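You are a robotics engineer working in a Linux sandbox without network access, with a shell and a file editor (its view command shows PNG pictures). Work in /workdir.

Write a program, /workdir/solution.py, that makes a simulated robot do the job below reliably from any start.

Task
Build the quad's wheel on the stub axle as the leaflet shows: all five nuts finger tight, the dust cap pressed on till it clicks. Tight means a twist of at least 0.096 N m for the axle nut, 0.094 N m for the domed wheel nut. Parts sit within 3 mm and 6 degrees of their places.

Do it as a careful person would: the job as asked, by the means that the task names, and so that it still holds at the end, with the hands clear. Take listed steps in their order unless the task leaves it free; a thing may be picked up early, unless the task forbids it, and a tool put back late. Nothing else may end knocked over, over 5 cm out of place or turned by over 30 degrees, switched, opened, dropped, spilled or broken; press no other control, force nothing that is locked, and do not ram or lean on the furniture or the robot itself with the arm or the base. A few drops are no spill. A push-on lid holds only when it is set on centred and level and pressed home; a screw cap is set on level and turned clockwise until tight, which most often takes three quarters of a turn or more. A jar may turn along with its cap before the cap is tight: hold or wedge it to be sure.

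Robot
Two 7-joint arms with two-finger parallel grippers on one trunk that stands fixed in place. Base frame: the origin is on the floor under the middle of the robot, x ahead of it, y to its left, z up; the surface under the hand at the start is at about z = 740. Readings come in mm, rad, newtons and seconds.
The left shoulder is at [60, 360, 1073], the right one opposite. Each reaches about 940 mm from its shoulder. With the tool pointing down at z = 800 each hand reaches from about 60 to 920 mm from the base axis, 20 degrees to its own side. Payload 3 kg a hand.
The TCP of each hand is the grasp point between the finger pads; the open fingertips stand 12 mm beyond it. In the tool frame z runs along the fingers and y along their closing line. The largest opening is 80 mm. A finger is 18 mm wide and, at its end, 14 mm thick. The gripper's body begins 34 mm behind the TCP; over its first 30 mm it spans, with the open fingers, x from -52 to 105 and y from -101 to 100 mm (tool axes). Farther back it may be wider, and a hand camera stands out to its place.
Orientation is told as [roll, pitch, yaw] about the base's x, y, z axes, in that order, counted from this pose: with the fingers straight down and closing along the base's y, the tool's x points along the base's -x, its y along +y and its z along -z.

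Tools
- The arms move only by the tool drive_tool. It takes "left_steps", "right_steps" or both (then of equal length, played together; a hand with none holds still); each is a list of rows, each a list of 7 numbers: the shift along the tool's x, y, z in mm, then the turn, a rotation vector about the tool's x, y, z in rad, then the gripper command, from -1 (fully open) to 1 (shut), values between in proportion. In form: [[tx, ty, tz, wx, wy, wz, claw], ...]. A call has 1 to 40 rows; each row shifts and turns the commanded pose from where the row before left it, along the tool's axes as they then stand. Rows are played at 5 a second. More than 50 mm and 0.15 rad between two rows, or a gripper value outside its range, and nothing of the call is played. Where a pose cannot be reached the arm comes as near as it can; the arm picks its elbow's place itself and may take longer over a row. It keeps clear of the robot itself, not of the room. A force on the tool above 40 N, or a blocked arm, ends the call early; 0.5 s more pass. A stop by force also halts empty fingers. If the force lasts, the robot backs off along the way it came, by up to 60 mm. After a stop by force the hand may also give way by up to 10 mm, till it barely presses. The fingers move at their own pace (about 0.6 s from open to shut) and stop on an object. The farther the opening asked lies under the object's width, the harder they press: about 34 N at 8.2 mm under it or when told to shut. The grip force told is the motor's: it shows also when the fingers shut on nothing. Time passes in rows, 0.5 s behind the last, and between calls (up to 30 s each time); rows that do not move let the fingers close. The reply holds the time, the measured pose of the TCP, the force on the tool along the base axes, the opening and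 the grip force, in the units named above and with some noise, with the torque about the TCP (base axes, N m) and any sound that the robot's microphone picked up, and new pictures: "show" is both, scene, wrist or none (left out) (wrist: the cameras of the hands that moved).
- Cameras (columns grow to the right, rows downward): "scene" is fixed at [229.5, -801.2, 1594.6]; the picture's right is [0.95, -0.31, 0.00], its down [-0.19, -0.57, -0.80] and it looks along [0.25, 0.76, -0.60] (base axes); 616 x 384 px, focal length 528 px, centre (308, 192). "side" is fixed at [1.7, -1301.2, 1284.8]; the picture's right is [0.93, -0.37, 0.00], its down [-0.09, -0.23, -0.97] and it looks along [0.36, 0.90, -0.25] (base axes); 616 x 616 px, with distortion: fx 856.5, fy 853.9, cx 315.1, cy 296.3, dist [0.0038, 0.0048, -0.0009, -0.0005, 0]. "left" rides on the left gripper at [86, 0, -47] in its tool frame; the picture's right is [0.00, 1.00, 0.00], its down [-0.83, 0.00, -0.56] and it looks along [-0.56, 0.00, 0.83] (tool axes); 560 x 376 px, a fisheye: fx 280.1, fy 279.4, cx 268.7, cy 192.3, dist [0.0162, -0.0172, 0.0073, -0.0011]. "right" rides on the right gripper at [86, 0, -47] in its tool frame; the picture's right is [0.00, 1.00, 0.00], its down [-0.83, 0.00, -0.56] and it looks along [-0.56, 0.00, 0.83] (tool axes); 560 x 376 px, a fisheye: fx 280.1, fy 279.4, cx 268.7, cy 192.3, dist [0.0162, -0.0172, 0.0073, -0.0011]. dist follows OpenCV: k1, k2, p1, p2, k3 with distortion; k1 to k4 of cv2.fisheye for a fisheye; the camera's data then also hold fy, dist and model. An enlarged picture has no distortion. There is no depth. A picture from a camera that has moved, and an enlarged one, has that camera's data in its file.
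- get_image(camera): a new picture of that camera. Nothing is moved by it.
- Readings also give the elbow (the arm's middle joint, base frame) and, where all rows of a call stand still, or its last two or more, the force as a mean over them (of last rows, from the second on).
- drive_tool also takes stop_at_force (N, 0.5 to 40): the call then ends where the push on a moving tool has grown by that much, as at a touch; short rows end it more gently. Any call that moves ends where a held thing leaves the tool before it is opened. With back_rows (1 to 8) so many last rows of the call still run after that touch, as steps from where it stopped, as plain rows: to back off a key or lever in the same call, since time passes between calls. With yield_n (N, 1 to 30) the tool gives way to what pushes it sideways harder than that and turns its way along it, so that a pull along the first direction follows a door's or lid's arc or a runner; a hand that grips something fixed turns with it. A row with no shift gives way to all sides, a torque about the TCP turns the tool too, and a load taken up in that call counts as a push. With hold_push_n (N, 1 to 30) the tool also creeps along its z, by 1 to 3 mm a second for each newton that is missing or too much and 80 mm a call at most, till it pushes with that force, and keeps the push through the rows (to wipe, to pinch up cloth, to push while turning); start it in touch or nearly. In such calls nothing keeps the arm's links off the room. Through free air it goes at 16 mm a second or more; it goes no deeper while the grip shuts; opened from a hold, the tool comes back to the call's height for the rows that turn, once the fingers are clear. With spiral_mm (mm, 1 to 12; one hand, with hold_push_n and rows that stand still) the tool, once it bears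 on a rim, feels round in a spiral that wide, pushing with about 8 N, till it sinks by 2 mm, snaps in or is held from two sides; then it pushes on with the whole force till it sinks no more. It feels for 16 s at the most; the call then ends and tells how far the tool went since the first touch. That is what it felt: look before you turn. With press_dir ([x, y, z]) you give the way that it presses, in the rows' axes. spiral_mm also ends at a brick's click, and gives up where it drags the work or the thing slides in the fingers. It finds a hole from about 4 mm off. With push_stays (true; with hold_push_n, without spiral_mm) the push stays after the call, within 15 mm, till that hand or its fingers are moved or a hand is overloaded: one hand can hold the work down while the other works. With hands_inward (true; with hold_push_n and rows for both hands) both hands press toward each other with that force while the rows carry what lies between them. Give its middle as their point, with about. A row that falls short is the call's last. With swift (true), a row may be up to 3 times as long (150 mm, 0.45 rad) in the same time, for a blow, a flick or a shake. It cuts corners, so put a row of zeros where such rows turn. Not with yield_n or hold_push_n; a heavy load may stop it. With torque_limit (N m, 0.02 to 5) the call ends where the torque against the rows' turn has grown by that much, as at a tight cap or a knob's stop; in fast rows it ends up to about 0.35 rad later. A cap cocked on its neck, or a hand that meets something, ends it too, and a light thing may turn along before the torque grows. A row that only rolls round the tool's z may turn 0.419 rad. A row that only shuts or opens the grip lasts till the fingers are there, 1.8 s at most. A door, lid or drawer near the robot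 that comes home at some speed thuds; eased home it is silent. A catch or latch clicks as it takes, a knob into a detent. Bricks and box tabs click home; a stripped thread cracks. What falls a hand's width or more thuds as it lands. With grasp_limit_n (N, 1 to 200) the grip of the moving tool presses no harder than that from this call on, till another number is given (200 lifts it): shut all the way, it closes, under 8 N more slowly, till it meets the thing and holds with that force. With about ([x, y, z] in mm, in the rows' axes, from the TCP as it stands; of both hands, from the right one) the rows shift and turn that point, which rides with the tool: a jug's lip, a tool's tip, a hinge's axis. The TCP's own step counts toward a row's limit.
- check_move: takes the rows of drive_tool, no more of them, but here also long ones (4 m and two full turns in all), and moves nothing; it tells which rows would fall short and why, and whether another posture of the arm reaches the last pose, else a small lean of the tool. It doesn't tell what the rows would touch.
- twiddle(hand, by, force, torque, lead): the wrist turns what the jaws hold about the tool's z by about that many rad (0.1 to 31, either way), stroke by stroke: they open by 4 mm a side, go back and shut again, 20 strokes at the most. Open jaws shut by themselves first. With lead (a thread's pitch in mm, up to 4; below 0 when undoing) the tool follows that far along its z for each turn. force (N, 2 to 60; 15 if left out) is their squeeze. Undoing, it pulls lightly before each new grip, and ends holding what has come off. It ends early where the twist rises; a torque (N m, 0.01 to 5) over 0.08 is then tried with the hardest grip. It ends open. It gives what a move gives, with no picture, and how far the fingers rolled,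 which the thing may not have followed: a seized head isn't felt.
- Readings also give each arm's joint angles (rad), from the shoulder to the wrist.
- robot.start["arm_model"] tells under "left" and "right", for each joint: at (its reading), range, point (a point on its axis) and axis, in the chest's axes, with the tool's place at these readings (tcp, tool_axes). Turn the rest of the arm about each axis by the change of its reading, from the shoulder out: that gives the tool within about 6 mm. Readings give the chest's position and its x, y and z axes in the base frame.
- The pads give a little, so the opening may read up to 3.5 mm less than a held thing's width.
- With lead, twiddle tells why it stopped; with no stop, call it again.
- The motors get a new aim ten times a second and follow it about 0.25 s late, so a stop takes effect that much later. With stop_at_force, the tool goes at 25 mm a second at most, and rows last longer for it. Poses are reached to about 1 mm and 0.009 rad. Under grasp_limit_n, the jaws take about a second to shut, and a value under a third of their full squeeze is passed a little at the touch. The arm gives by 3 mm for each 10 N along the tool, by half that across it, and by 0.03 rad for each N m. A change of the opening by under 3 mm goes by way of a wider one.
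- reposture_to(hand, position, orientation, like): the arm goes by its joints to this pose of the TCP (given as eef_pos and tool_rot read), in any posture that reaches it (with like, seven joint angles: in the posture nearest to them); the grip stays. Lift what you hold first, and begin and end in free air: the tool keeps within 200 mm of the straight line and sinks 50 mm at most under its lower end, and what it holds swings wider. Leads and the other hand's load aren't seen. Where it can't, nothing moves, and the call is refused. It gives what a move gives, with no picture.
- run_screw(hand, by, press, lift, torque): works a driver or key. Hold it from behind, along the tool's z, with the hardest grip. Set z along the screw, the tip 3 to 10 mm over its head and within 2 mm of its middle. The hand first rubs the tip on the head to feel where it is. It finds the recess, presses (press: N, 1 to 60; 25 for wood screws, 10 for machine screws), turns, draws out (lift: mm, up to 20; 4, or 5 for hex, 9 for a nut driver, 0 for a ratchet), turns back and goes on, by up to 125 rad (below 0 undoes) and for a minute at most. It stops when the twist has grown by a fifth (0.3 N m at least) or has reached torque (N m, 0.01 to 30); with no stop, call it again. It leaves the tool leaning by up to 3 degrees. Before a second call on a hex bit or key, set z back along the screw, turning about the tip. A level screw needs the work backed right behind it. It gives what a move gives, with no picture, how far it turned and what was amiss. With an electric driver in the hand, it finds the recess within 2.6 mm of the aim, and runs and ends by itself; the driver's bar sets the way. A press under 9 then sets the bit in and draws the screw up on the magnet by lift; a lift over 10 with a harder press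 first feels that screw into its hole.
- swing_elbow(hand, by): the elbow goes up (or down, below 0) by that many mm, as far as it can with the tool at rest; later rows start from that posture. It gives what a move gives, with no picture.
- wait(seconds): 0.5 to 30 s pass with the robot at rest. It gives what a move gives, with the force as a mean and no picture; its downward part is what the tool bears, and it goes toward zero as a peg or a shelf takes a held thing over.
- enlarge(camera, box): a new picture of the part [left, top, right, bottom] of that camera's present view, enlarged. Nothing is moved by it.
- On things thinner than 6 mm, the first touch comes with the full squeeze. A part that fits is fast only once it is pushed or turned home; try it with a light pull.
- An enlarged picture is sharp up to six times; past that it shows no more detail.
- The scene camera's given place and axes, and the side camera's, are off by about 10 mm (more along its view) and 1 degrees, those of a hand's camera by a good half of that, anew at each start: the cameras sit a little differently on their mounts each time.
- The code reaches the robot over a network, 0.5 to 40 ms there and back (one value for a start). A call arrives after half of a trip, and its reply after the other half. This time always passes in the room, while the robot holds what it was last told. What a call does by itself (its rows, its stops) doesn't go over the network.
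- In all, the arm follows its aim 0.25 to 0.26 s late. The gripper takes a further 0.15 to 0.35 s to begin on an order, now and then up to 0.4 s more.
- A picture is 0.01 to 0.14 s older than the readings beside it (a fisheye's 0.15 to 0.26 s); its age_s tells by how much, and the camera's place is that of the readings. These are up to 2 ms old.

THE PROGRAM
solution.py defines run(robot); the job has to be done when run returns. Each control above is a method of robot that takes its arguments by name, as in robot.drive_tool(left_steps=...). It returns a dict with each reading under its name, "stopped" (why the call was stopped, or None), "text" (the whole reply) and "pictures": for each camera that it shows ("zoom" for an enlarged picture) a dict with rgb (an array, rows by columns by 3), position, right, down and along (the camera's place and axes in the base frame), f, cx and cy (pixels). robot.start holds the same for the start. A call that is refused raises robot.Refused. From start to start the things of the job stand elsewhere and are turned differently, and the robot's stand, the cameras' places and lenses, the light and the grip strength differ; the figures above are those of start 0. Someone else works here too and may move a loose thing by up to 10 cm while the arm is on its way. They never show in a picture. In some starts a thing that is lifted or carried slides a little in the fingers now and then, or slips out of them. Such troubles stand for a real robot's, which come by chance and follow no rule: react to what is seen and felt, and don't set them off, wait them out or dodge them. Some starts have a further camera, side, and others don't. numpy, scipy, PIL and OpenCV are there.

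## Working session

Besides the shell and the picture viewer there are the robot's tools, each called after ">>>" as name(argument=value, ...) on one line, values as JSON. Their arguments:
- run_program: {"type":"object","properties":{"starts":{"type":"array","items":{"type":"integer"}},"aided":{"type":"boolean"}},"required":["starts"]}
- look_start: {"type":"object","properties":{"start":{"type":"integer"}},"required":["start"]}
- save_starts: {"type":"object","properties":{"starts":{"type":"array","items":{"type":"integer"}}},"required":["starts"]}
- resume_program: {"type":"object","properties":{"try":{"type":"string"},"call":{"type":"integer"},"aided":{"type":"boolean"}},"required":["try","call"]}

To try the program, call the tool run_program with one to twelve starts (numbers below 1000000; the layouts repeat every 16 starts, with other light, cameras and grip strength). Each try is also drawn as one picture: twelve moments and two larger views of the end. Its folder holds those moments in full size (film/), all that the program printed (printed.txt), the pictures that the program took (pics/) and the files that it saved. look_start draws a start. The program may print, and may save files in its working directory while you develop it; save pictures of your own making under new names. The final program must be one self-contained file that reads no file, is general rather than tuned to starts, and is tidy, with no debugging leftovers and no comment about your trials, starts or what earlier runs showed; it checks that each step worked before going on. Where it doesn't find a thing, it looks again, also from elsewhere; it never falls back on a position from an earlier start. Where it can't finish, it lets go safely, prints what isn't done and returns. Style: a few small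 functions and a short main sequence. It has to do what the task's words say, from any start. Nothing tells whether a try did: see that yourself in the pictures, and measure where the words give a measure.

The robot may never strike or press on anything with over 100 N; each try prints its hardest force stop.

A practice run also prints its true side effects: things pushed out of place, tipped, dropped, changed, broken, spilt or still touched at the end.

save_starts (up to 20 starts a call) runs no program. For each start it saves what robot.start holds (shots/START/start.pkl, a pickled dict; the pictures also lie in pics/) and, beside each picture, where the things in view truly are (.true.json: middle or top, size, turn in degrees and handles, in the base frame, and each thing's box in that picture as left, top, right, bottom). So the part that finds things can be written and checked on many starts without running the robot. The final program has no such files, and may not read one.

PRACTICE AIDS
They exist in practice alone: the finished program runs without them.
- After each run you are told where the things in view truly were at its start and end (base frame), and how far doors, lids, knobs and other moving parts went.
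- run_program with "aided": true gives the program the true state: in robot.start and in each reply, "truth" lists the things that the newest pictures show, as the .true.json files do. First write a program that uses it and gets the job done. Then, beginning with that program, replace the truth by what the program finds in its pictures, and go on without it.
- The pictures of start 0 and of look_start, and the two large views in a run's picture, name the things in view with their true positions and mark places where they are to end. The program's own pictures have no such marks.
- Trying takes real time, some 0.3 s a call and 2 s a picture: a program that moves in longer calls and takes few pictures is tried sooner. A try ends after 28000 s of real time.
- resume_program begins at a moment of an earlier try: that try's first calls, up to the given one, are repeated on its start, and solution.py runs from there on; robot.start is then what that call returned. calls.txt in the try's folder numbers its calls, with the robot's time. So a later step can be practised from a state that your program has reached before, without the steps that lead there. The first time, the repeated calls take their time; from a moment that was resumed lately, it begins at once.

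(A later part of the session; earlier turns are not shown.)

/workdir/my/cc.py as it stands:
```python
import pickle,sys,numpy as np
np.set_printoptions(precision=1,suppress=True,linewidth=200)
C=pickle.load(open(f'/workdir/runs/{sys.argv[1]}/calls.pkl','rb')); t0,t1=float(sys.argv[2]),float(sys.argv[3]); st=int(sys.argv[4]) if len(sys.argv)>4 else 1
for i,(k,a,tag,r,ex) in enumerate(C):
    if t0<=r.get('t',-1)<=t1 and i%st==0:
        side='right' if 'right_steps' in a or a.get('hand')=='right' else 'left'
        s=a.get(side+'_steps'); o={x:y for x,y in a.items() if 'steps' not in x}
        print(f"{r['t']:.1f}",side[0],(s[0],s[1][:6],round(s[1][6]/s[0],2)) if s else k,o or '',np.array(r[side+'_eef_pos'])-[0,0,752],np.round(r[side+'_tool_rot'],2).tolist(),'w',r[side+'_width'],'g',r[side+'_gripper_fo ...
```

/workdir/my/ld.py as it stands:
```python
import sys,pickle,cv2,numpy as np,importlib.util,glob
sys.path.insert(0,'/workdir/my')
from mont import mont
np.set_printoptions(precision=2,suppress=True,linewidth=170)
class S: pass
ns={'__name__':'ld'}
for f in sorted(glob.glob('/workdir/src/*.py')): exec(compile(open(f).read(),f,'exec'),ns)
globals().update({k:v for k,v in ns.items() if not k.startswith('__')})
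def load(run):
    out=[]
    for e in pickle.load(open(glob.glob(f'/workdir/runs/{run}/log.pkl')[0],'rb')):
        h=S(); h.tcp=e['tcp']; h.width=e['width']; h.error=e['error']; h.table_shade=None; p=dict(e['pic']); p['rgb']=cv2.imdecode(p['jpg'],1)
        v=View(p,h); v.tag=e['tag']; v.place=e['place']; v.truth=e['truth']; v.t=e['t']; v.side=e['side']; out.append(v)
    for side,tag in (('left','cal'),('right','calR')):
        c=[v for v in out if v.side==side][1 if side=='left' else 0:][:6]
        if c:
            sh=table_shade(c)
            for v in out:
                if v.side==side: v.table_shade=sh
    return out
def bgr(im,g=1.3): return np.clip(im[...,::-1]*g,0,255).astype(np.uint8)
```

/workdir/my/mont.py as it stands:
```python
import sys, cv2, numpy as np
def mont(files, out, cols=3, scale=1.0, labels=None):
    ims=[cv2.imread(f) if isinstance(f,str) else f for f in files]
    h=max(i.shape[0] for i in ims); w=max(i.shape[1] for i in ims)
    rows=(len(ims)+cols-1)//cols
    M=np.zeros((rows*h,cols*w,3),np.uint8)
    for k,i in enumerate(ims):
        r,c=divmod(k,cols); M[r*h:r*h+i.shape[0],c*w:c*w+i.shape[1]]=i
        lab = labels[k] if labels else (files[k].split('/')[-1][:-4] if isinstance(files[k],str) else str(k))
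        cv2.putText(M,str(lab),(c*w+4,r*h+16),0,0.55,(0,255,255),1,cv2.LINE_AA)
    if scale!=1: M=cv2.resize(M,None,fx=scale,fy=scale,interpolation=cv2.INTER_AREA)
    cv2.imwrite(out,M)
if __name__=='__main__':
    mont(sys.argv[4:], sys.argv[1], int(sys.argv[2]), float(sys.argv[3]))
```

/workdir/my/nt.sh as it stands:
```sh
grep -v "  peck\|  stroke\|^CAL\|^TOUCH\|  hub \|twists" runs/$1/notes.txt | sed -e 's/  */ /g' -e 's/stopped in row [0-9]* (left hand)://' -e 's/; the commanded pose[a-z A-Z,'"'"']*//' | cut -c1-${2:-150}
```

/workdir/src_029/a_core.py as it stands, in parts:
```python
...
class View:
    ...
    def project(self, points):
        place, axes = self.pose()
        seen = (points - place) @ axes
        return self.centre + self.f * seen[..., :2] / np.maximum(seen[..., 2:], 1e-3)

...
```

```bash
cd /workdir; python3 my/cc.py 030_start55 336 353 | cut -c1-260; echo; python3 my/cc.py 030_start59 205 218 | cut -c1-230; echo; python3 my/cc.py 030_start59 241 256 | cut -c1-230; echo; python3 my/cc.py 030_start59 691 722 | cut -c1-230
```

```text
336.6 l (2, [0.78, -1.13, 19.4, -0.0, 0.0, 0.02], -0.35)  [688.7 -77.1  60. ] [0.01, 0.0, -1.59] w 53.9 g 0.0 F [0.8, -0.4, -0.2] T -0.01 
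337.8 l (3, [0.12, -0.23, 8.5, 0.01, -0.0, -0.0], -0.35) {'stop_at_force': 5} [687.3 -77.4  51.1] [-0.0, 0.0, -1.59] w 53.9 g 0.1 F [0.0, 0.6, -0.7] T -0.03 
339.1 l (4, [0.3, 0.53, 13.6, -0.0, 0.0, 0.0], -0.35) {'stop_at_force': 5} [689.5 -76.1  38. ] [-0.0, -0.0, -1.59] w 53.9 g 0.1 F [0.2, -0.6, 0.2] T -0.02 
340.0 l (2, [-0.47, -0.75, 0.98, -0.0, 0.0, -0.0], -0.35)  [688.  -77.3  37.1] [-0.0, -0.0, -1.59] w 53.9 g 0.0 F [-0.1, 0.7, 1.6] T 0.0 
340.9 l (2, [0.32, 0.21, 0.39, -0.0, 0.0, -0.0], -0.35)  [687.8 -76.5  37. ] [-0.0, -0.0, -1.59] w 53.9 g 0.1 F [0.7, 0.6, -0.3] T -0.02 
341.8 l (2, [-0.19, 0.35, 0.32, -0.0, 0.0, -0.0], -0.35)  [687.8 -76.7  36.3] [0.01, 0.0, -1.59] w 53.9 g 0.1 F [0.8, -0.3, 0.4] T -0.03 
342.8 l (2, [-0.07, 0.35, -0.13, 0.01, -0.0, -0.0], -0.35)  [688.4 -76.2  35.2] [-0.0, -0.0, -1.59] w 53.9 g 0.1 F [0.1, 0.6, -0.3] T 0.01 
343.7 l (2, [-0.4, -0.04, -0.84, -0.0, 0.0, -0.0], -0.35)  [688.4 -77.1  36.7] [-0.0, -0.0, -1.59] w 53.9 g 0.1 F [0.1, 0.1, 0.0] T -0.01 
345.3 l (2, [0.0, 0.0, 0.0, 0.0, 0.0, 0.0], 1.0)  [688.4 -77.2  36.6] [-0.0, -0.0, -1.59] w 40.4 g 40.1 F [0.5, -0.7, 1.0] T -0.01 
346.2 l (2, [-0.02, -0.02, -10.0, 0.0, -0.0, -0.0], 1.0)  [688.3 -77.1  46.6] [-0.0, -0.0, -1.59] w 40.4 g 39.8 F [-0.2, -0.2, -1.9] T -0.01 
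347.6 l (4, [-0.19, -0.19, -95.0, 0.0, -0.0, -0.0], 1.0)  [687.6 -75.  141.4] [-0.0, 0.0, -1.59] w 40.4 g 39.9 F [-0.4, 0.4, -2.6] T 0.01 
349.9 l (11, [312.49, 55.44, -0.19, -0.0, -0.0, -0.42], 1.0)  [688.9 145.9 143.4] [0.0, -0.0, -1.3] w 0.1 g 28.4 F [-0.2, 1.2, 0.1] T -0.02 stopped in row 9 (left hand): the held thing left the tool; the commanded pose is now the measured one
350.8 l (2, [-0.04, 0.1, -19.6, 0.0, -0.0, -0.0], 1.0)  [688.  143.  163.9] [0.0, -0.0, -1.3] w 0.1 g 28.2 F [-0.1, 0.2, 0.0] T 0.03 
352.5 l (2, [0.0, 0.0, 0.0, 0.0, 0.0, 0.0], -1.0)  [687.9 142.9 163.9] [0.0, -0.0, -1.3] w 79.8 g 0.1 F [0.6, 0.6, 0.6] T 0.02 

205.0 l (8, [-2.57, 0.73, 101.2, 0.0, 0.0, 0.0], -0.1)  [574.2  -5.7  62.5] [0.0, -0.0, -0.96] w 43.7 g 0.1 F [0.8, -0.2, -0.3] T -0.02 
206.2 l (3, [2.07, -1.31, 28.6, 0.0, 0.0, 0.0], -0.1)  [571.3  -6.3  32.7] [-0.0, 0.0, -0.96] w 43.7 g 0.1 F [-0.3, 0.5, -0.3] T -0.01 
207.5 l (4, [0.42, 0.72, 12.8, -0.0, -0.0, -0.0], -0.1) {'stop_at_force': 5} [572.3  -5.8  21.1] [-0.0, 0.0, -0.96] w 43.7 g 0.0 F [-0.1, 1.6, 0.4] T -0.02 
208.8 l (4, [0.51, 0.17, 15.2, -0.0, -0.0, -0.0], -0.1) {'stop_at_force': 5} [572.3  -6.3   5.7] [-0.0, 0.0, -0.96] w 43.7 g 0.0 F [0.0, 0.3, -0.8] T -0.02 
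209.8 l (2, [0.93, 0.38, 0.52, -0.0, -0.0, -0.01], -0.1)  [572.1  -5.2   5.3] [0.01, 0.0, -0.96] w 43.7 g 0.0 F [-0.8, 0.3, -0.2] T -0.02 
211.4 l (2, [0.0, 0.0, 0.0, 0.0, 0.0, 0.0], 1.0)  [571.9  -5.2   5.1] [0.01, 0.0, -0.96] w 30.1 g 38.1 F [-0.5, -0.1, -0.3] T -0.04 
212.3 l (2, [-0.0, 0.07, -10.0, 0.0, -0.0, -0.0], 1.0)  [571.9  -4.2  15.4] [0.01, 0.0, -0.96] w 30.1 g 38.0 F [0.0, -0.3, -1.3] T -0.02 
213.6 l (4, [0.0, 0.66, -94.7, 0.0, -0.0, 0.0], 1.0)  [572.6  -3.5 109. ] [0.0, 0.0, -0.96] w 30.1 g 37.9 F [-0.1, -0.3, 0.0] T -0.01 
216.2 l (10, [49.12, 291.75, -0.28, 0.01, 0.0, -0.45], 1.0)  [738.9 243.1 111.1] [0.0, 0.0, -0.52] w 30.2 g 38.0 F [-0.3, -0.1, 0.0] T 0.02 
217.3 l (3, [1.38, 1.0, 1.0, 0.0, 0.0, -0.01], 1.0)  [737.6 244.6 110.3] [0.0, -0.0, -0.51] w 30.2 g 38.1 F [-0.4, -0.1, 0.9] T -0.02 

241.1 l (8, [-1.21, 0.7, 101.7, 0.0, 0.0, -0.0], -0.1)  [571.4  -5.6  61. ] [-0.0, 0.0, -0.96] w 43.8 g 0.0 F [0.1, 0.6, 0.3] T -0.01 
242.3 l (3, [0.61, 0.59, 27.1, -0.0, -0.0, -0.0], -0.1)  [571.9  -4.5  34.8] [-0.0, 0.0, -0.96] w 43.8 g 0.1 F [0.3, 0.6, -0.6] T -0.01 
243.6 l (4, [-0.0, -0.22, 14.9, -0.0, -0.0, -0.0], -0.1) {'stop_at_force': 5} [571.5  -4.4  20.1] [-0.0, 0.0, -0.96] w 43.8 g 0.1 F [0.4, -0.2, -0.1] T -0.04 
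244.9 l (4, [-0.16, -0.09, 14.2, -0.0, -0.0, -0.0], -0.1) {'stop_at_force': 5} [571.9  -3.8   6.5] [-0.0, 0.0, -0.96] w 43.8 g 0.0 F [0.0, 0.2, 0.1] T 0.01 
245.8 l (2, [-0.37, -0.56, 1.04, -0.0, -0.0, -0.0], -0.1)  [570.7  -4.8   4.3] [-0.0, 0.0, -0.96] w 43.8 g 0.0 F [0.1, -0.7, -1.3] T 0.02 
246.8 l (2, [-0.29, 0.45, -0.39, -0.0, -0.0, -0.0], -0.1)  [571.8  -4.8   4.4] [0.0, 0.0, -0.95] w 43.8 g 0.1 F [0.5, -0.1, -0.1] T 0.0 
247.7 l (2, [0.12, -0.13, -0.33, 0.0, -0.01, 0.01], -0.1)  [571.7  -4.6   4.5] [0.0, -0.01, -0.96] w 43.8 g 0.1 F [0.0, 0.2, 0.4] T 0.0 
249.3 l (2, [0.0, 0.0, 0.0, 0.0, 0.0, 0.0], 1.0)  [571.8  -4.6   4.4] [0.0, -0.01, -0.96] w 30.2 g 38.4 F [0.6, -0.5, -0.5] T -0.01 
250.2 l (2, [-0.07, 0.03, -10.0, -0.0, 0.0, -0.0], 1.0)  [571.4  -4.6  14.5] [0.0, -0.01, -0.96] w 30.2 g 38.0 F [-0.9, -0.6, 0.7] T -0.03 
251.5 l (4, [-0.66, 0.28, -94.9, -0.0, 0.0, -0.0], 1.0)  [570.7  -3.4 110.6] [0.0, -0.0, -0.96] w 30.2 g 38.0 F [-0.1, -0.5, -0.4] T -0.02 
254.1 l (10, [49.07, 292.71, 0.96, -0.0, 0.0, -0.45], 1.0)  [738.  241.8 108.5] [0.0, 0.0, -0.52] w 29.6 g 38.0 F [0.2, 0.9, -0.4] T 0.0 
255.2 l (3, [1.4, 2.57, -0.89, 0.0, 0.0, -0.01], 1.0)  [738.2 245.5 109.6] [-0.0, -0.0, -0.51] w 29.6 g 37.4 F [-0.5, 0.5, -1.0] T -0.02 

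691.1 l (8, [2.2, 1.79, 102.19, 0.0, 0.01, 0.01], 1.0)  [777.7  75.8  60.7] [-0.0, 0.0, -0.64] w 0.0 g 29.5 F [-0.6, 0.6, 0.6] T 0.01 
692.3 l (3, [-0.66, -2.53, 26.8, -0.0, -0.0, -0.07], 1.0)  [777.3  75.2  33.9] [0.0, 0.0, -0.57] w 0.0 g 29.6 F [-0.1, -0.2, -0.6] T -0.01 
693.0 l (1, [-0.28, -0.95, 1.5, 0.0, -0.0, 0.0], 1.0) {'stop_at_force': 5} [777.   73.7  32.4] [0.0, 0.0, -0.57] w 0.0 g 29.7 F [0.2, 0.0, -0.5] T 0.01 
694.3 l (4, [-0.02, -0.26, 14.0, 0.0, -0.0, 0.0], 1.0) {'stop_at_force': 5} [776.3  73.5  19.6] [-0.0, 0.0, -0.57] w 0.0 g 29.3 F [-0.4, 0.2, -0.1] T 0.06 
695.2 l (2, [-0.31, 0.07, 1.43, -0.0, -0.0, -0.0], 1.0)  [776.4  73.6  18.4] [-0.0, -0.01, -0.57] w 0.0 g 29.8 F [-0.5, -0.1, 0.3] T 0.03 
696.1 l (2, [-0.28, -0.03, 0.65, -0.0, 0.01, 0.0], 1.0)  [776.4  73.3  17.3] [0.0, 0.0, -0.57] w 0.0 g 29.6 F [-0.2, -0.8, 0.3] T 0.03 
701.9 l (2, [0.0, 0.0, 0.0, 0.0, 0.0, 0.0], 0.35)  [776.4  73.3  17.3] [0.0, 0.0, -0.57] w 15.5 g 0.0 F [-0.2, -0.1, 0.3] T 0.02 
702.8 l (2, [0.03, 0.04, -10.0, 0.0, -0.0, 0.0], 0.35)  [776.5  73.5  25.9] [0.0, 0.0, -0.57] w 15.5 g 0.0 F [-0.4, -0.2, -2.7] T -0.01 
704.1 l (4, [0.48, 0.39, -96.4, 0.0, -0.0, -0.0], 0.35)  [776.7  73.3 123.3] [0.0, 0.0, -0.57] w 15.9 g 0.0 F [0.2, -0.5, -2.5] T -0.02 
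705.8 l (6, [113.5, 134.03, 1.51, 0.0, -0.0, -0.21], 0.35)  [737.2 244.6 122.7] [-0.0, 0.0, -0.35] w 16.0 g 0.1 F [0.3, 0.4, -3.0] T 0.01 
707.9 l (8, [-0.38, 0.27, 0.4, -0.0, -0.0, -0.75], 0.35)  [738.3 245.3 120.4] [-0.0, -0.0, 0.4] w 16.2 g 0.0 F [-0.1, 0.2, -2.0] T -0.02 
709.1 l (3, [0.84, -0.11, 14.1, -0.0, 0.0, 0.0], 0.35)  [737.4 245.  105.7] [-0.0, -0.0, 0.4] w 16.2 g 0.1 F [0.1, -0.2, -2.5] T 0.01 
712.6 l (15, [-0.04, -0.09, 14.4, -0.0, 0.0, -0.0], 0.35) {'stop_at_force': 3.5} [737.9 244.6  91.7] [0.0, 0.0, 0.4] w 16.2 g 0.1 F [-0.3, -0.5, -2.9] T -0.03 
716.2 l (15, [0.05, 0.14, 14.4, 0.0, -0.0, -0.0], 0.35) {'stop_at_force': 3.5} [737.1 244.3  78.5] [-0.0, -0.0, 0.4] w 16.3 g 0.1 F [-1.2, 0.2, 2.2] T -0.02 
717.5 l (2, [0.0, 0.0, 0.0, 0.0, 0.0, 0.0], 0.74)  [737.1 244.4  78.6] [0.0, -0.0, 0.4] w 9.8 g 0.1 F [-0.6, 1.5, 2.3] T 0.01 
718.6 l (3, [-0.13, -0.0, -44.3, -0.0, -0.0, -0.0], 0.74)  [736.5 243.9 121.8] [0.0, -0.0, 0.4] w 9.9 g 0.0 F [0.0, -0.6, -0.4] T -0.01 
720.1 l (5, [-26.77, -54.7, -16.04, -0.0, 0.0, -0.0], 0.74)  [782.8 204.6 138.5] [-0.0, -0.0, 0.4] w 9.9 g 0.0 F [-0.6, 0.0, -1.0] T 0.02 
721.9 l (6, [0.82, 109.48, 0.45, -0.0, 0.0, -0.0], 0.74)  [740.6 304.9 136.1] [0.0, 0.0, 0.4] w 9.9 g 0.0 F [0.0, 0.2, -0.5] T 0.01 
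```

```bash
cd /workdir/my; cat > r1.py <<'EOF'
from ld import *
V=load('030_start59')
for v in V:
    if 590<v.t<735: print(round(v.t),v.tag,[(t['name'][-8:],t['centre'],t['yaw'],t['tilt']) for t in v.truth if 'hub' in t['name'] or ('rim' in t['name'] and t['tilt']>90)])
V=load('030_start55')
T=[(v,t) for v in V if 350<v.t<390 and v.tag=='tile' for t in v.truth if 'hub' in t['name']]
print(T[0][1])
ims=[]
for v,t in T:
    c=v.project(np.array(t['centre'],float)); 
    if 60<c[0]<v.rgb.shape[1]-60 and 60<c[1]<v.rgb.shape[0]-60:
        h=130; M=np.array([[420/(2*h),0,210-420/(2*h)*c[0]],[0,420/(2*h),210-420/(2*h)*c[1]]]); ims.append(cv2.warpAffine(bgr(v.rgb),M,(420,420),flags=cv2.INTER_CUBIC))
mont(ims,'/workdir/my/o.png',3)
EOF
python3 r1.py; sh nt.sh 2>/dev/null; cd ..; sh my/nt.sh 030_start36 170; sh my/nt.sh 030_start31 170
```

```text
606 wheel axle nut [('heel hub', [738.0, 245.0, 794.0], 138.0, 0), ('rim half', [831.0, 50.0, 751.0], -100.0, 180)]
608 wheel axle nut [('heel hub', [738.0, 245.0, 794.0], 138.0, 0), ('rim half', [831.0, 50.0, 751.0], -100.0, 180)]
622 hover domed nut [('heel hub', [738.0, 245.0, 794.0], 138.0, 0), ('rim half', [831.0, 50.0, 751.0], -100.0, 180)]
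653 hover lower rim half [('heel hub', [738.0, 245.0, 794.0], 138.0, 0), ('rim half', [831.0, 50.0, 751.0], -100.0, 180)]
691 hover lower rim half [('heel hub', [738.0, 245.0, 794.0], 138.0, 0), ('rim half', [777.0, 73.0, 751.0], -98.0, 180)]
708 held lower rim half [('heel hub', [738.0, 245.0, 794.0], 138.0, 0), ('rim half', [739.0, 246.0, 854.0], -43.0, 180)]
720 wheel lower rim half [('heel hub', [738.0, 245.0, 794.0], 137.0, 0), ('rim half', [739.0, 245.0, 812.0], -52.0, 180)]
722 wheel lower rim half [('heel hub', [738.0, 245.0, 794.0], 137.0, 0), ('rim half', [739.0, 245.0, 812.0], -52.0, 180)]
726 wheel lower rim half [('heel hub', [738.0, 245.0, 794.0], 137.0, 0), ('rim half', [739.0, 245.0, 812.0], -52.0, 180)]
728 wheel lower rim half [('heel hub', [738.0, 245.0, 794.0], 137.0, 0), ('rim half', [739.0, 245.0, 812.0], -52.0, 180)]
{'name': 'wheel hub', 'centre': [695.0, 156.0, 772.0], 'size': [83.0, 83.0, 53.0], 'yaw': -79.0, 'tilt': 51, 'foot_top_z': [722.0, 822.0]}
108 survey: missing [] []
143 hover brass collar left [570.93 337.02 740. ] [0. 0. 0.] 0.00 lean 0.00
145 hover brass collar left [570.93 337.02 740. ] [0. 0. 0.] 0.00 lean 0.00
146 TROUBLE the brass collar is no longer where it was seen [572.8 337.1 935.5]
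179 survey: missing [] []
217 hover brass collar left [659.46 306.35 740. ] [0.21 0.25 0. ] 0.87 lean 0.00
230 held brass collar [-0.39 0.07 0. ] 0.0 0.98 w 20.7 [687.96 194.26 105.2 ] [([688.0, 194.0], 105.0, 0)]
241 sunk [ 0.39 -0.21 -1.6 ] [ 1.1 -0.9 -0.4]
247 inspect brass collar [ 0.11 -0.02 -0.35] 0.75 True [('s collar', [688.0, 195.0], 20.0, -125.0, 0)]
256 hover wheel bearing left [812.06 191.04 740. ] [0.01 0.84 0. ] 0.96 lean 0.00
269 held wheel bearing [-0.29 0.09 -0. ] 0.0 0.83 w 30.8 [687.68 195.67 104.1 ] [([689.0, 195.0], 104.0, 0)]
283 sunk [-0.22 0.32 -0.6 ] [-1.6 -1. -0.3]
290 inspect wheel bearing [ 0.02 -0.35 -0.6 ] 0.87 True [('s collar', [688.0, 195.0], 20.0, -125.0, 0), (' bearing', [688.0, 195.0], 28.0, -15.0, 0)]
297 hover distance tube left [485.33 206.01 740. ] [-0.62 0.61 0. ] 0.87 lean 0.01
312 held distance tube [-0.79 0.1 0. ] 0.0 0.61 w 16.7 [688.07 196.35 104.8 ] [([688.0, 196.0], 105.0, 0)]
326 sunk [-0.04 0.22 1.4 ] [-0.4 -1. -0.3]
332 inspect distance tube [-0.43 -0.39 -0.71] 0.85 True [('nce tube', [688.0, 195.0], 38.0, -49.0, 0), (' bearing', [688.0, 195.0], 28.0, -15.0, 0)]
332 ferry wheel hub [ 779. -123.11] to [690.81 -92.48] gap 16.4
345 hover wheel hub right [ 778.74 -123.52 740. ] [-0.27 -0.41 -0.04] 0.88 lean 0.01
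378 hover wheel hub left [692.57 -91.85 740. ] [ 1.76 0.63 -0. ] 0.79 lean 0.01
391 held wheel hub [-0.07 0.04 -0. ] -0.0 0.69 w 40.4 [687.58 194.98 105.3 ] [([688.0, 195.0], 105.0, 0)]
408 sunk [-0.18 -0.61 0.1 ] [ 0.1 0.5 -2.4]
419 inspect wheel hub [-0.04 -0.02 -0.33] 0.84 True [(' bearing', [688.0, 195.0], 28.0, -15.0, 0), ('heel hub', [688.0, 195.0], 28.0, 45.0, 0)]
429 hover wheel bearing left [758.49 272.73 740. ] [0.13 0. 0. ] 0.91 lean 0.01
443 held wheel bearing [-0.04 0.25 -0. ] 0.0 0.61 w 30.2 [686.82 196.17 104. ] [([686.0, 196.0], 104.0, 0)]
450 sunk [-0.27 -0.7 -0.1 ] [ 0.5 -0.2 0.3]
460 inspect wheel bearing [ 0.01 0.03 -0.64] 0.58 True [(' bearing', [688.0, 195.0], 28.0, -15.0, 0), ('heel hub', [688.0, 195.0], 28.0, 45.0, 0)]
469 hover axle nut left [531.62 275.28 740. ] [ 0.08 0.56 -0.03] 0.99 lean 0.00
485 held axle nut [-0.12 0.07 0. ] -0.06 0.93 w 15.8 [687.94 196.07 105.1 ] [([688.0, 196.0], 105.0, 0)]
489 sunk [ 0.33 -0.66 0. ] [ 2.5 -0.9 -0.8]
494 first 8.2 -5.23 [2.9 0.3 3.3] 
 tw 0.13 w 16.2 z 75.1 F [ 2.7 -1.4 0. ]
 tw 0.15 w 16.2 z 75.1 F [-0.2 0.3 0.7]
 tw 0.16 w 16.2 z 75.1 F [ 0. -0.6 0.7]
585 inspect axle nut [-0.1 -0.46 -0.14] 0.96 True [('heel hub', [688.0, 195.0], 28.0, 45.0, 0), ('axle nut', [688.0, 195.0], 69.0, 1.0, 0)]
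585 ferry domed nut [582.99 214.84] to [519.81 231.52] gap 7.3
601 hover domed nut right [583.77 215.16 740. ] [ 0.78 0.32 -0.01] 0.92 lean 0.01
635 hover lower rim half left [773.92 44.42 740. ] [-0.36 -0.3 -0.03] 0.96 lean 0.00
652 held lower rim half [-0.14 0.09 -0. ] 0.01 0.98 w 15.3 [688.6 195.84 104.2 ] [([689.0, 196.0], 104.0, 180)]
661 sunk [-0.59 -0.44 0. ] [-0.7 0.5 0.8]
667 inspect lower rim half [-0.35 -0.56 0.24] 0.7 True [('rim half', [688.0, 195.0], 43.0, -45.0, 180), ('axle nut', [688.0, 195.0], 69.0, 1.0, 0)]
667 ferry dust cap [588.63 258.93] to [546.81 294.52] gap 14.4
678 hover dust cap left [588.65 258.95 740. ] [0.02 0.02 0. ] 0.85 lean 0.30
707 hover tyre left [736.74 424.2 740. ] [ 0.88 -0.22 0. ] 0.88 lean 0.01
728 held tyre [ 0.36 -0.29 -0. ] 0.0 0.71 w 75.1 [687.7 194.73 106.2 ] [([687.0, 195.0], 105.0, 0)]
742 sunk [0.82 0.86 0. ] [ 0.5 -0.1 -3.7]
748 inspect tyre [-0.14 0.92 0.02] 0.66 True [('bly tyre', [688.0, 196.0], 36.0, -127.0, 0), ('axle nut', [688.0, 195.0], 69.0, 1.0, 0)]
758 hover upper rim half left [563.53 52.63 740. ] [-0.12 -0.08 -0. ] 0.93 lean 0.01
776 held upper rim half [ 0.12 0.03 -0. ] 0.02 0.51 w 68.4 [687.92 196.43 106.7 ] [([688.0, 197.0], 106.0, 0)]
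784 sunk [0.12 0.19 0.2 ] [-0.4 0.6 -1.1]
790 inspect upper rim half [-0.01 0.17 0.66] 0.75 True [('bly tyre', [688.0, 196.0], 36.0, -127.0, 0), ('axle nut', [688.0, 195.0], 69.0, 1.0, 0)]
801 hover domed nut left [489.6 -56.4 740. ] [0.31 0.28 0.03] 0.81 lean 0.01
818 held domed nut [-0.29 0.13 -0. ] 0.01 0.92 w 12.2 [721.95 196.84 103.9 ] [([722.0, 197.0], 104.0, 1)]
822 sunk [ 0.71 -0.08 -0. ] [-0.3 0.6 2.4]
827 first 6.0 -5.25 [-0.5 0.9 2.9] 
 tw 0.08 w 12.0 z 88.9 F [ 0.1 -2.3 0.6]
 tw 0.05 w 12.0 z 88.9 F [-0.8 -1.7 0. ]
 tw 0.11 w 12.0 z 88.7 F [-1.7 -3.3 0. ]
 tw 0.11 w 12.0 z 88.8 F [-0.3 -4.5 -1. ]
 tw 0.21 w 12.1 z 89.1 F [ 1.7 -5.2 0.8]
928 inspect domed nut [0.03 0.09 0.14] 0.82 True [('heel nut', [720.0, 192.0], 68.0, -79.0, 0)]
937 hover domed nut left [559.97 -40.95 740. ] [0.31 0.22 0. ] 0.88 lean 0.00
958 held domed nut [-0.1 0.24 -0. ] 0.02 0.92 w 12.5 [655.29 201.27 105.6 ] [([655.0, 201.0], 106.0, 1)]
964 sunk [-0.37 0. 0.4 ] [-0.5 0. -1.3]
968 first 6.1 -5.25 [-0.3 0.1 3. ] 
 tw 0.04 w 12.2 z 88.7 F [1.3 2.3 0.6]
 tw 0.15 w 12.3 z 88.7 F [ 1.7 2.6 -1.7]
 tw 0.12 w 12.5 z 88.7 F [0.7 4.7 0. ]
 tw 0.17 w 12.5 z 88.5 F [4.1 4.2 0.1]
1066 inspect domed nut [ 0.11 0.06 -0.07] 0.82 True [('heel nut', [656.0, 204.0], 68.0, -140.0, 0)]
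1077 hover domed nut left [501.67 -95.63 740. ] [0.42 0.41 0.03] 0.87 lean 0.00
1091 held domed nut [ 0.07 0.06 -0. ] 0.01 0.94 w 12.1 [698.68 228.68 105.9 ] [([699.0, 229.0], 106.0, 0)]
1096 sunk [ 0.22 -0.41 0.3 ] [0.6 1.1 1.8]
1100 first 6.3 -5.24 [2. 2.1 2.7] 
 tw 0.11 w 12.3 z 88.8 F [ 3.5 -0.6 -0.1]
 tw 0.19 w 12.4 z 88.8 F [ 5. -0.7 -0.2]
 tw 0.22 w 12.2 z 88.8 F [ 6.8 -3.1 0.2]
1193 inspect domed nut [-0.13 -0.12 -0.31] 0.84 True [('heel nut', [699.0, 226.0], 68.0, 98.0, 0)]
1201 hover domed nut left [519.39 230.38 740. ] [-0.42 -1.14 0.25] 0.95 lean 0.00
1204 TROUBLE the fingers met something on their way to the domed nut  the force on the tool changed by as much as was asked[519.2 231.1 784.1]
1238 survey: missing [] []
1254 hover domed nut left [519.47 230.85 740. ] [ 0.07 0.82 -0.08] 0.90 lean 0.00
1270 held domed nut [ 0.05 0.09 -0. ] -0.0 0.86 w 12.0 [677.16 164.93 107.3 ] [([677.0, 165.0], 107.0, 0)]
1278 sunk [1.01 0.18 0.5 ] [ 0.3 -0.9 -0.4]
1282 first 6.3 -5.24 [-0.1 0.5 2.2] 
 tw 0.01 w 12.2 z 88.2 F [-0.8 0.3 0.5]
 tw 0.06 w 12.2 z 88.3 F [-0.2 0.6 0.2]
 tw 0.07 w 12.2 z 88.4 F [-2.2 2.3 0.2]
 tw 0.16 w 12.3 z 88.2 F [-4.1 2.5 0.2]
 tw 0.17 w 12.6 z 88.2 F [-4.1 2.2 0.3]
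 tw 0.27 w 12.7 z 88.3 F [-7.6 3.3 0.8]
1386 inspect domed nut [ 0.34 0.06 -0.3 ] 0.73 True [('heel nut', [672.0, 166.0], 68.0, 87.0, 0)]
1396 hover dust cap left [545.88 295.43 740. ] [-0.52 0.09 0. ] 0.93 lean 0.00
1414 held dust cap [-2.22 0.11 -0. ] 0.0 0.89 w 30.9 [689.09 194.99 103.5 ] [([689.0, 194.0], 104.0, 0)]
1414 TROUBLE the dust cap has slid in the fingers [689. 195.3 867.2]
1437 hover dust cap left [546.51 294.35 740. ] [ 0.64 -1.08 0. ] 0.87 lean 0.01
1450 held dust cap [-0.67 0.06 0. ] 0.0 0.85 w 30.9 [687.42 194.9 105.5 ] [([688.0, 195.0], 106.0, 0)]
1457 sunk [ 0.38 -0.01 0.4 ] [ 1. -0.5 0.4]
1466 press [ 0.3 0.35 -0.4 ] [-0.6 -0.7 2.1] heard: snap |  the force on th snap
1472 inspect dust cap [ 0.42 -0.47 -0.82] 0.78 True [('axle nut', [688.0, 195.0], 69.0, 1.0, 0), ('dust cap', [688.0, 195.0], 68.0, 66.0, 0)]
98 survey: missing [] []
135 hover brass collar left [587.19 378.98 740.1 ] [ 0.41 -0.14 0. ] 1.00 lean 0.00
147 held brass collar [ 0.05 0.19 -0. ] 0.0 0.88 w 20.5 [737.93 245.54 105.5 ] [([738.0, 246.0], 105.0, 0)]
157 sunk [-0.1 0.09 -0.1 ] [ 0.3 -1.2 -0.1]
163 inspect brass collar [ 0.52 -0.06 -0.48] 0.74 True [('s collar', [738.0, 245.0], 20.0, 58.0, 0)]
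170 hover wheel bearing left [716.2 -16.83 740.1 ] [ 0.3 -0.51 0. ] 0.94 lean 0.01
184 held wheel bearing [0.25 0.14 0. ] 0.0 0.79 w 29.7 [736.84 245.87 104.5 ] [([737.0, 246.0], 104.0, 1)]
196 sunk [-0.15 -0.22 0.7 ] [ 0. 0.5 -0.2]
202 inspect wheel bearing [ 0.12 -0.02 -1.47] 0.8 True [('s collar', [738.0, 245.0], 20.0, 58.0, 0), (' bearing', [738.0, 245.0], 28.0, -118.0, 0)]
209 hover distance tube left [659.81 260.26 740.1 ] [-0.19 -0.41 0. ] 0.92 lean 0.00
225 held distance tube [-0.58 0.07 -0. ] 0.0 0.75 w 16.4 [737.78 246.8 104.4 ] [([738.0, 247.0], 104.0, 0)]
240 sunk [ 0.38 -0.03 -1.1 ] [-0.7 0. 0.5]
246 inspect distance tube [-0.03 0.09 -1.56] 0.9 True [('nce tube', [738.0, 245.0], 38.0, -22.0, 0), (' bearing', [738.0, 245.0], 28.0, -118.0, 0)]
246 ferry wheel hub [814.83 -75.52] to [722.82 -42.66] gap 22.8
260 hover wheel hub right [814.45 -75.46 740.1 ] [-0.37 0.06 0. ] 0.86 lean 0.11
293 hover wheel hub left [721.36 -44.6 740.1 ] [-1.46 -1.94 0.03] 0.82 lean 0.00
305 held wheel hub [0.25 0.1 0. ] -0.0 0.88 w 40.5 [737.38 246.18 104.9 ] [([738.0, 246.0], 104.0, 0)]
324 sunk [-0.37 -0.55 0.1 ] [ 0.1 -0.3 -2. ]
331 inspect wheel hub [-0.04 0. -0.63] 0.89 True [(' bearing', [738.0, 245.0], 28.0, -115.0, 0), ('heel hub', [738.0, 244.0], 28.0, -135.0, 0)]
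341 hover wheel bearing left [592.22 209.18 740.1 ] [-0.23 -0.19 0. ] 0.94 lean 0.00
354 held wheel bearing [0.17 0.22 0. ] 0.0 0.9 w 30.0 [738.09 244.54 107.2 ] [([738.0, 245.0], 107.0, 0)]
361 sunk [ 0.7 -0.43 -0.6 ] [ 0.9 0.4 -0.5]
369 inspect wheel bearing [-0.35 0.49 -0.83] 0.73 True [(' bearing', [738.0, 245.0], 28.0, -115.0, 0), ('heel hub', [738.0, 245.0], 28.0, -135.0, 0)]
378 hover axle nut left [594.48 56.34 740.1 ] [ 0.05 -0.15 0. ] 0.99 lean 0.01
398 held axle nut [ 0.2 0.26 -0. ] 0.0 0.93 w 16.1 [738.19 243.88 102.8 ] [([738.0, 244.0], 102.0, 0)]
404 sunk [ 0.11 -0.1 0.6 ] [ 0.9 -0.6 -0.5]
408 first 8.1 -5.25 [ 0.2 -2.1 1.3] 
 tw 0.18 w 15.8 z 74.7 F [-0.4 0.1 -0.4]
 tw 0.19 w 15.8 z 74.7 F [ 2.9 -1. -0.5]
 tw 0.22 w 15.8 z 74.7 F [ 0.4 -1.2 -0.4]
497 inspect axle nut [-0.11 -0.36 0.03] 0.98 True [('heel hub', [738.0, 245.0], 28.0, -134.0, 0), ('axle nut', [738.0, 245.0], 68.0, -117.0, 0)]
497 ferry lower rim half [843.06 65.44] to [596.82 254.34] gap 18.6
510 hover lower rim half left [842.43 64.77 740.1 ] [-0.63 -0.67 0. ] 0.99 lean 0.30
549 hover lower rim half left [598.07 253.76 740.1 ] [ 1.25 -0.58 -0.04] 0.95 lean 0.01
570 held lower rim half [ 0.36 0.2 -0. ] 0.02 0.91 w 16.2 [741.6 244.89 104.5 ] [([742.0, 245.0], 103.0, 179)]
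579 sunk [ 0.41 -0.03 -0.2 ] [-0.3 0.9 -1. ]
585 inspect lower rim half [-0.49 -0.03 -0.16] 0.76 True [('rim half', [738.0, 245.0], 43.0, -44.0, 180), ('axle nut', [738.0, 245.0], 68.0, -117.0, 0)]
585 ferry upper rim half [699.5 100.3] to [677.82 65.34] gap 32.0
602 hover upper rim half right [699.59 99.74 740.1 ] [ 0.09 -0.56 -0. ] 0.93 lean 0.00
627 ferry domed nut [876.41 205.16] to [713.82 -51.66] gap 11.8
641 hover domed nut left [876.86 205.16 740.1 ] [ 0.45 -0. -0.07] 0.94 lean 0.30
672 hover tyre left [767. 439.92 740.1 ] [ 0.43 -0.43 0. ] 0.89 lean 0.00
686 held tyre [-0.1 0.51 -0. ] 0.0 0.85 w 75.9 [735.45 244.01 104.9 ] [([735.0, 244.0], 104.0, 0)]
700 sunk [-0.44 0.62 0. ] [ 0.5 1.2 -2.2]
707 inspect tyre [-0.47 1.11 0.43] 0.73 False [('bly tyre', [738.0, 246.0], 36.0, 43.0, 0), ('axle nut', [738.0, 245.0], 68.0, -117.0, 0)]
712 inspect tyre [-0.54 1.12 0.05] 0.72 True [('bly tyre', [738.0, 246.0], 36.0, 43.0, 0), ('axle nut', [738.0, 245.0], 68.0, -117.0, 0)]
725 hover upper rim half left [676.34 65.17 740.1 ] [-1.48 -0.16 0. ] 0.91 lean 0.00
748 held upper rim half [ 0.45 0.2 -0. ] 0.03 0.64 w 68.6 [738.82 246.09 107.9 ] [([738.0, 246.0], 107.0, 1)]
756 sunk [0.52 0.82 0.1 ] [-0.4 -0.3 0.8]
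762 inspect upper rim half [0.27 1.25 0.42] 0.85 True [('bly tyre', [738.0, 246.0], 36.0, 43.0, 0), ('axle nut', [738.0, 245.0], 68.0, -117.0, 0)]
773 hover domed nut left [591.73 -0.1 740.1 ] [ 0.14 -0.41 -0.02] 0.88 lean 0.00
792 held domed nut [-0.26 0.16 -0. ] 0.11 0.9 w 12.4 [770.7 246.2 104. ] [([771.0, 246.0], 104.0, 0)]
797 sunk [0.16 0.92 0.2 ] [ 0.2 -1.3 3. ]
801 first 6.0 -5.24 [-1.3 -1. 3.6] 
 tw -0.03 w 11.7 z 89.9 F [-0.1 -0.5 2. ]
 tw 0.01 w 11.7 z 89.9 F [0.8 0.5 2.7]
 tw -0.01 w 11.7 z 89.9 F [ 2.3 -0.2 1.4]
 tw -0.01 w 11.7 z 90.1 F [ 3.3 -0.6 0.3]
 tw 0.08 w 11.7 z 90.2 F [ 2.8 -2.2 1.2]
 tw -0.01 w 11.7 z 90.2 F [ 3.6 -0.4 -0.2]
 tw 0.03 w 11.7 z 90.2 F [ 2.6 -0.5 1.2]
 tw 0.04 w 11.7 z 90.3 F [ 2.4 -1.2 1.6]
 tw 0.01 w 11.7 z 90.1 F [ 3.6 -1. 1.3]
 tw 0.09 w 11.7 z 89.2 F [ 0.7 -2.5 1. ]
 tw 0.14 w 11.7 z 89.2 F [ 0.8 -5.2 0.6]
 tw 0.22 w 11.7 z 89.1 F [ 0.7 -5.9 -0.2]
909 inspect domed nut [ 0.06 -0.02 -0.23] 0.9 True [('heel nut', [769.0, 237.0], 68.0, 35.0, 0)]
919 hover domed nut left [535.56 98.05 740.1 ] [ 0.07 0.11 -0.19] 0.96 lean 0.00
935 held domed nut [0.09 0.12 0. ] -0.0 0.94 w 12.0 [704.35 253.13 106.5 ] [([704.0, 254.0], 106.0, 0)]
940 sunk [-0.22 -0.15 0.7 ] [ 0.5 0. -0.1]
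944 first 6.3 -5.25 [-1.3 0.7 2.4] 
 tw 0.1 w 12.0 z 88.9 F [1.1 3.1 0.3]
 tw 0.09 w 12.0 z 88.8 F [0.1 3.6 2.2]
 tw 0.15 w 12.0 z 88.7 F [2.2 2.7 1. ]
 tw 0.19 w 12.0 z 88.8 F [ 4.4 4.7 -1. ]
1040 inspect domed nut [-0.02 -0.02 -0.21] 0.86 True [('heel nut', [706.0, 255.0], 68.0, 39.0, 0)]
1048 hover domed nut left [562.68 167.58 740.1 ] [ 0.46 0.04 -0.03] 0.92 lean 0.01
1061 held domed nut [ 0.39 0.22 -0. ] 0.04 0.94 w 11.9 [747.69 277.57 104.4 ] [([748.0, 277.0], 104.0, 0)]
1067 sunk [-0.19 0.07 0.5 ] [-0.7 1.3 1.6]
1071 first 6.0 -5.23 [0.7 1.1 2.1] 
 tw 0.0 w 11.7 z 88.7 F [ 0.7 -1.6 -1. ]
 tw 0.03 w 11.7 z 88.8 F [ 0. -0.9 0.1]
 tw 0.03 w 11.7 z 89.0 F [-1.1 -0.6 -1.1]
 tw -0.01 w 11.7 z 88.7 F [-0.2 -0.4 -0.4]
 tw -0.03 w 11.7 z 89.0 F [-0.7 -1.7 -0.2]
 tw -0.01 w 11.8 z 89.4 F [ 0.4 2.4 -0.4]
 tw -0.01 w 11.8 z 89.3 F [0.9 1.7 2.8]
 tw 0.01 w 11.8 z 89.3 F [ 0.2 0.7 -0.3]
 tw 0.02 w 11.8 z 89.2 F [ 0. -0.3 0.7]
 tw 0.02 w 11.8 z 89.3 F [ 0. -0.1 -1.6]
 tw 0.06 w 11.7 z 89.0 F [ 2.9 -0.6 -1.1]
 tw 0.1 w 11.7 z 89.2 F [ 4. -0.5 0.9]
 tw 0.16 w 11.7 z 89.3 F [ 6.1 -1.7 -1. ]
 tw 0.17 w 11.7 z 89.1 F [ 6.1 -0.1 0.3]
1200 inspect domed nut [ 0.05 0.06 -0.48] 0.9 True [('heel nut', [751.0, 275.0], 68.0, 159.0, 0)]
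1210 hover domed nut left [713.27 -52.21 740.1 ] [-0.55 -0.55 0.01] 0.87 lean 0.00
1227 held domed nut [-0.03 0.05 0. ] 0.01 0.92 w 12.0 [722.44 216.51 101.3 ] [([723.0, 216.0], 101.0, 0)]
1233 sunk [ 0.59 -0.65 0.2 ] [-0.6 0.5 -1. ]
1237 first 6.0 -5.24 [-1.4 1.9 2.9] 
 tw 0.06 w 10.9 z 89.8 F [-0.4 0.6 3. ]
 tw 0.05 w 10.9 z 89.9 F [-1.4 0.2 1.6]
 tw 0.11 w 10.9 z 90.2 F [-3.9 1. 1. ]
 tw 0.11 w 10.9 z 90.3 F [-4.6 2. 3.7]
 tw 0.14 w 10.8 z 90.2 F [-3.9 1.1 2.9]
 tw 0.1 w 11.1 z 90.4 F [-4.2 0. 3.5]
 tw 0.06 w 10.1 z 90.2 F [-1.8 -0.1 3.1]
 tw 0.13 w 10.0 z 90.4 F [-2.9 0.3 1.7]
 tw 0.13 w 10.0 z 90.4 F [-3.7 2.1 3.7]
 tw 0.11 w 10.6 z 90.7 F [-3.3 1.2 2.3]
 tw 0.1 w 10.6 z 91.0 F [-2.9 1.2 1.4]
 tw 0.11 w 10.5 z 91.2 F [-4.8 2.2 1.8]
 tw 0.12 w 9.7 z 91.3 F [-3.3 -0.2 1.8]
 tw 0.1 w 9.6 z 91.3 F [-3.4 2.3 0.1]
 tw 0.09 w 10.5 z 89.6 F [-1.6 0.5 3.3]
 tw 0.07 w 10.0 z 89.8 F [-2.8 1.3 1.5]
 tw 0.12 w 10.8 z 89.9 F [-3.9 2.1 2.6]
 tw 0.14 w 10.7 z 90.1 F [-4.5 1.8 3.1]
 tw 0.17 w 10.7 z 90.0 F [-4.7 2.5 2.8]
 tw 0.13 w 11.0 z 90.1 F [-3.9 3.7 3.6]
 tw 0.12 w 9.6 z 90.1 F [-3.3 2.1 1. ]
 tw 0.14 w 9.6 z 90.4 F [-2.5 3. 1. ]
 tw 0.11 w 9.5 z 90.6 F [-3.7 1. 3.5]
 tw 0.07 w 10.7 z 90.6 F [-2.3 2.1 2.8]
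 tw 0.12 w 10.7 z 90.8 F [-3.4 3.9 2. ]
 tw 0.11 w 10.6 z 90.9 F [-1.8 2.8 2.6]
 tw 0.11 w 10.3 z 91.0 F [-4.2 2.6 2.3]
 tw 0.15 w 9.6 z 91.0 F [-2.8 2.4 1.1]
 tw 0.2 w 12.3 z 88.6 F [-3.6 2.3 0.2]
 tw 0.25 w 12.3 z 88.6 F [-8. 3.1 0.6]
1389 inspect domed nut [ 0.02 -0.04 -0.46] 0.81 True [('heel nut', [720.0, 218.0], 68.0, 30.0, 0)]
1399 hover dust cap left [635.4 -61.55 740.1 ] [ 0.05 -0.22 0. ] 0.98 lean 0.01
1412 held dust cap [-1.07 0.06 0. ] 0.0 0.82 w 30.9 [736.83 245.43 103.7 ] [([737.0, 245.0], 103.0, 0)]
1420 sunk [0.46 0.12 0.2 ] [-0.5 0.6 0.2]
1428 press [ 0.83 -0.31 -0.4 ] [0.8 0.1 2.5] heard: snap |  the force on th snap
1435 inspect dust cap [ 0.04 -0.03 -0.54] 0.86 True [('axle nut', [738.0, 245.0], 68.0, -117.0, 0), ('dust cap', [739.0, 245.0], 68.0, 81.0, 0)]
```

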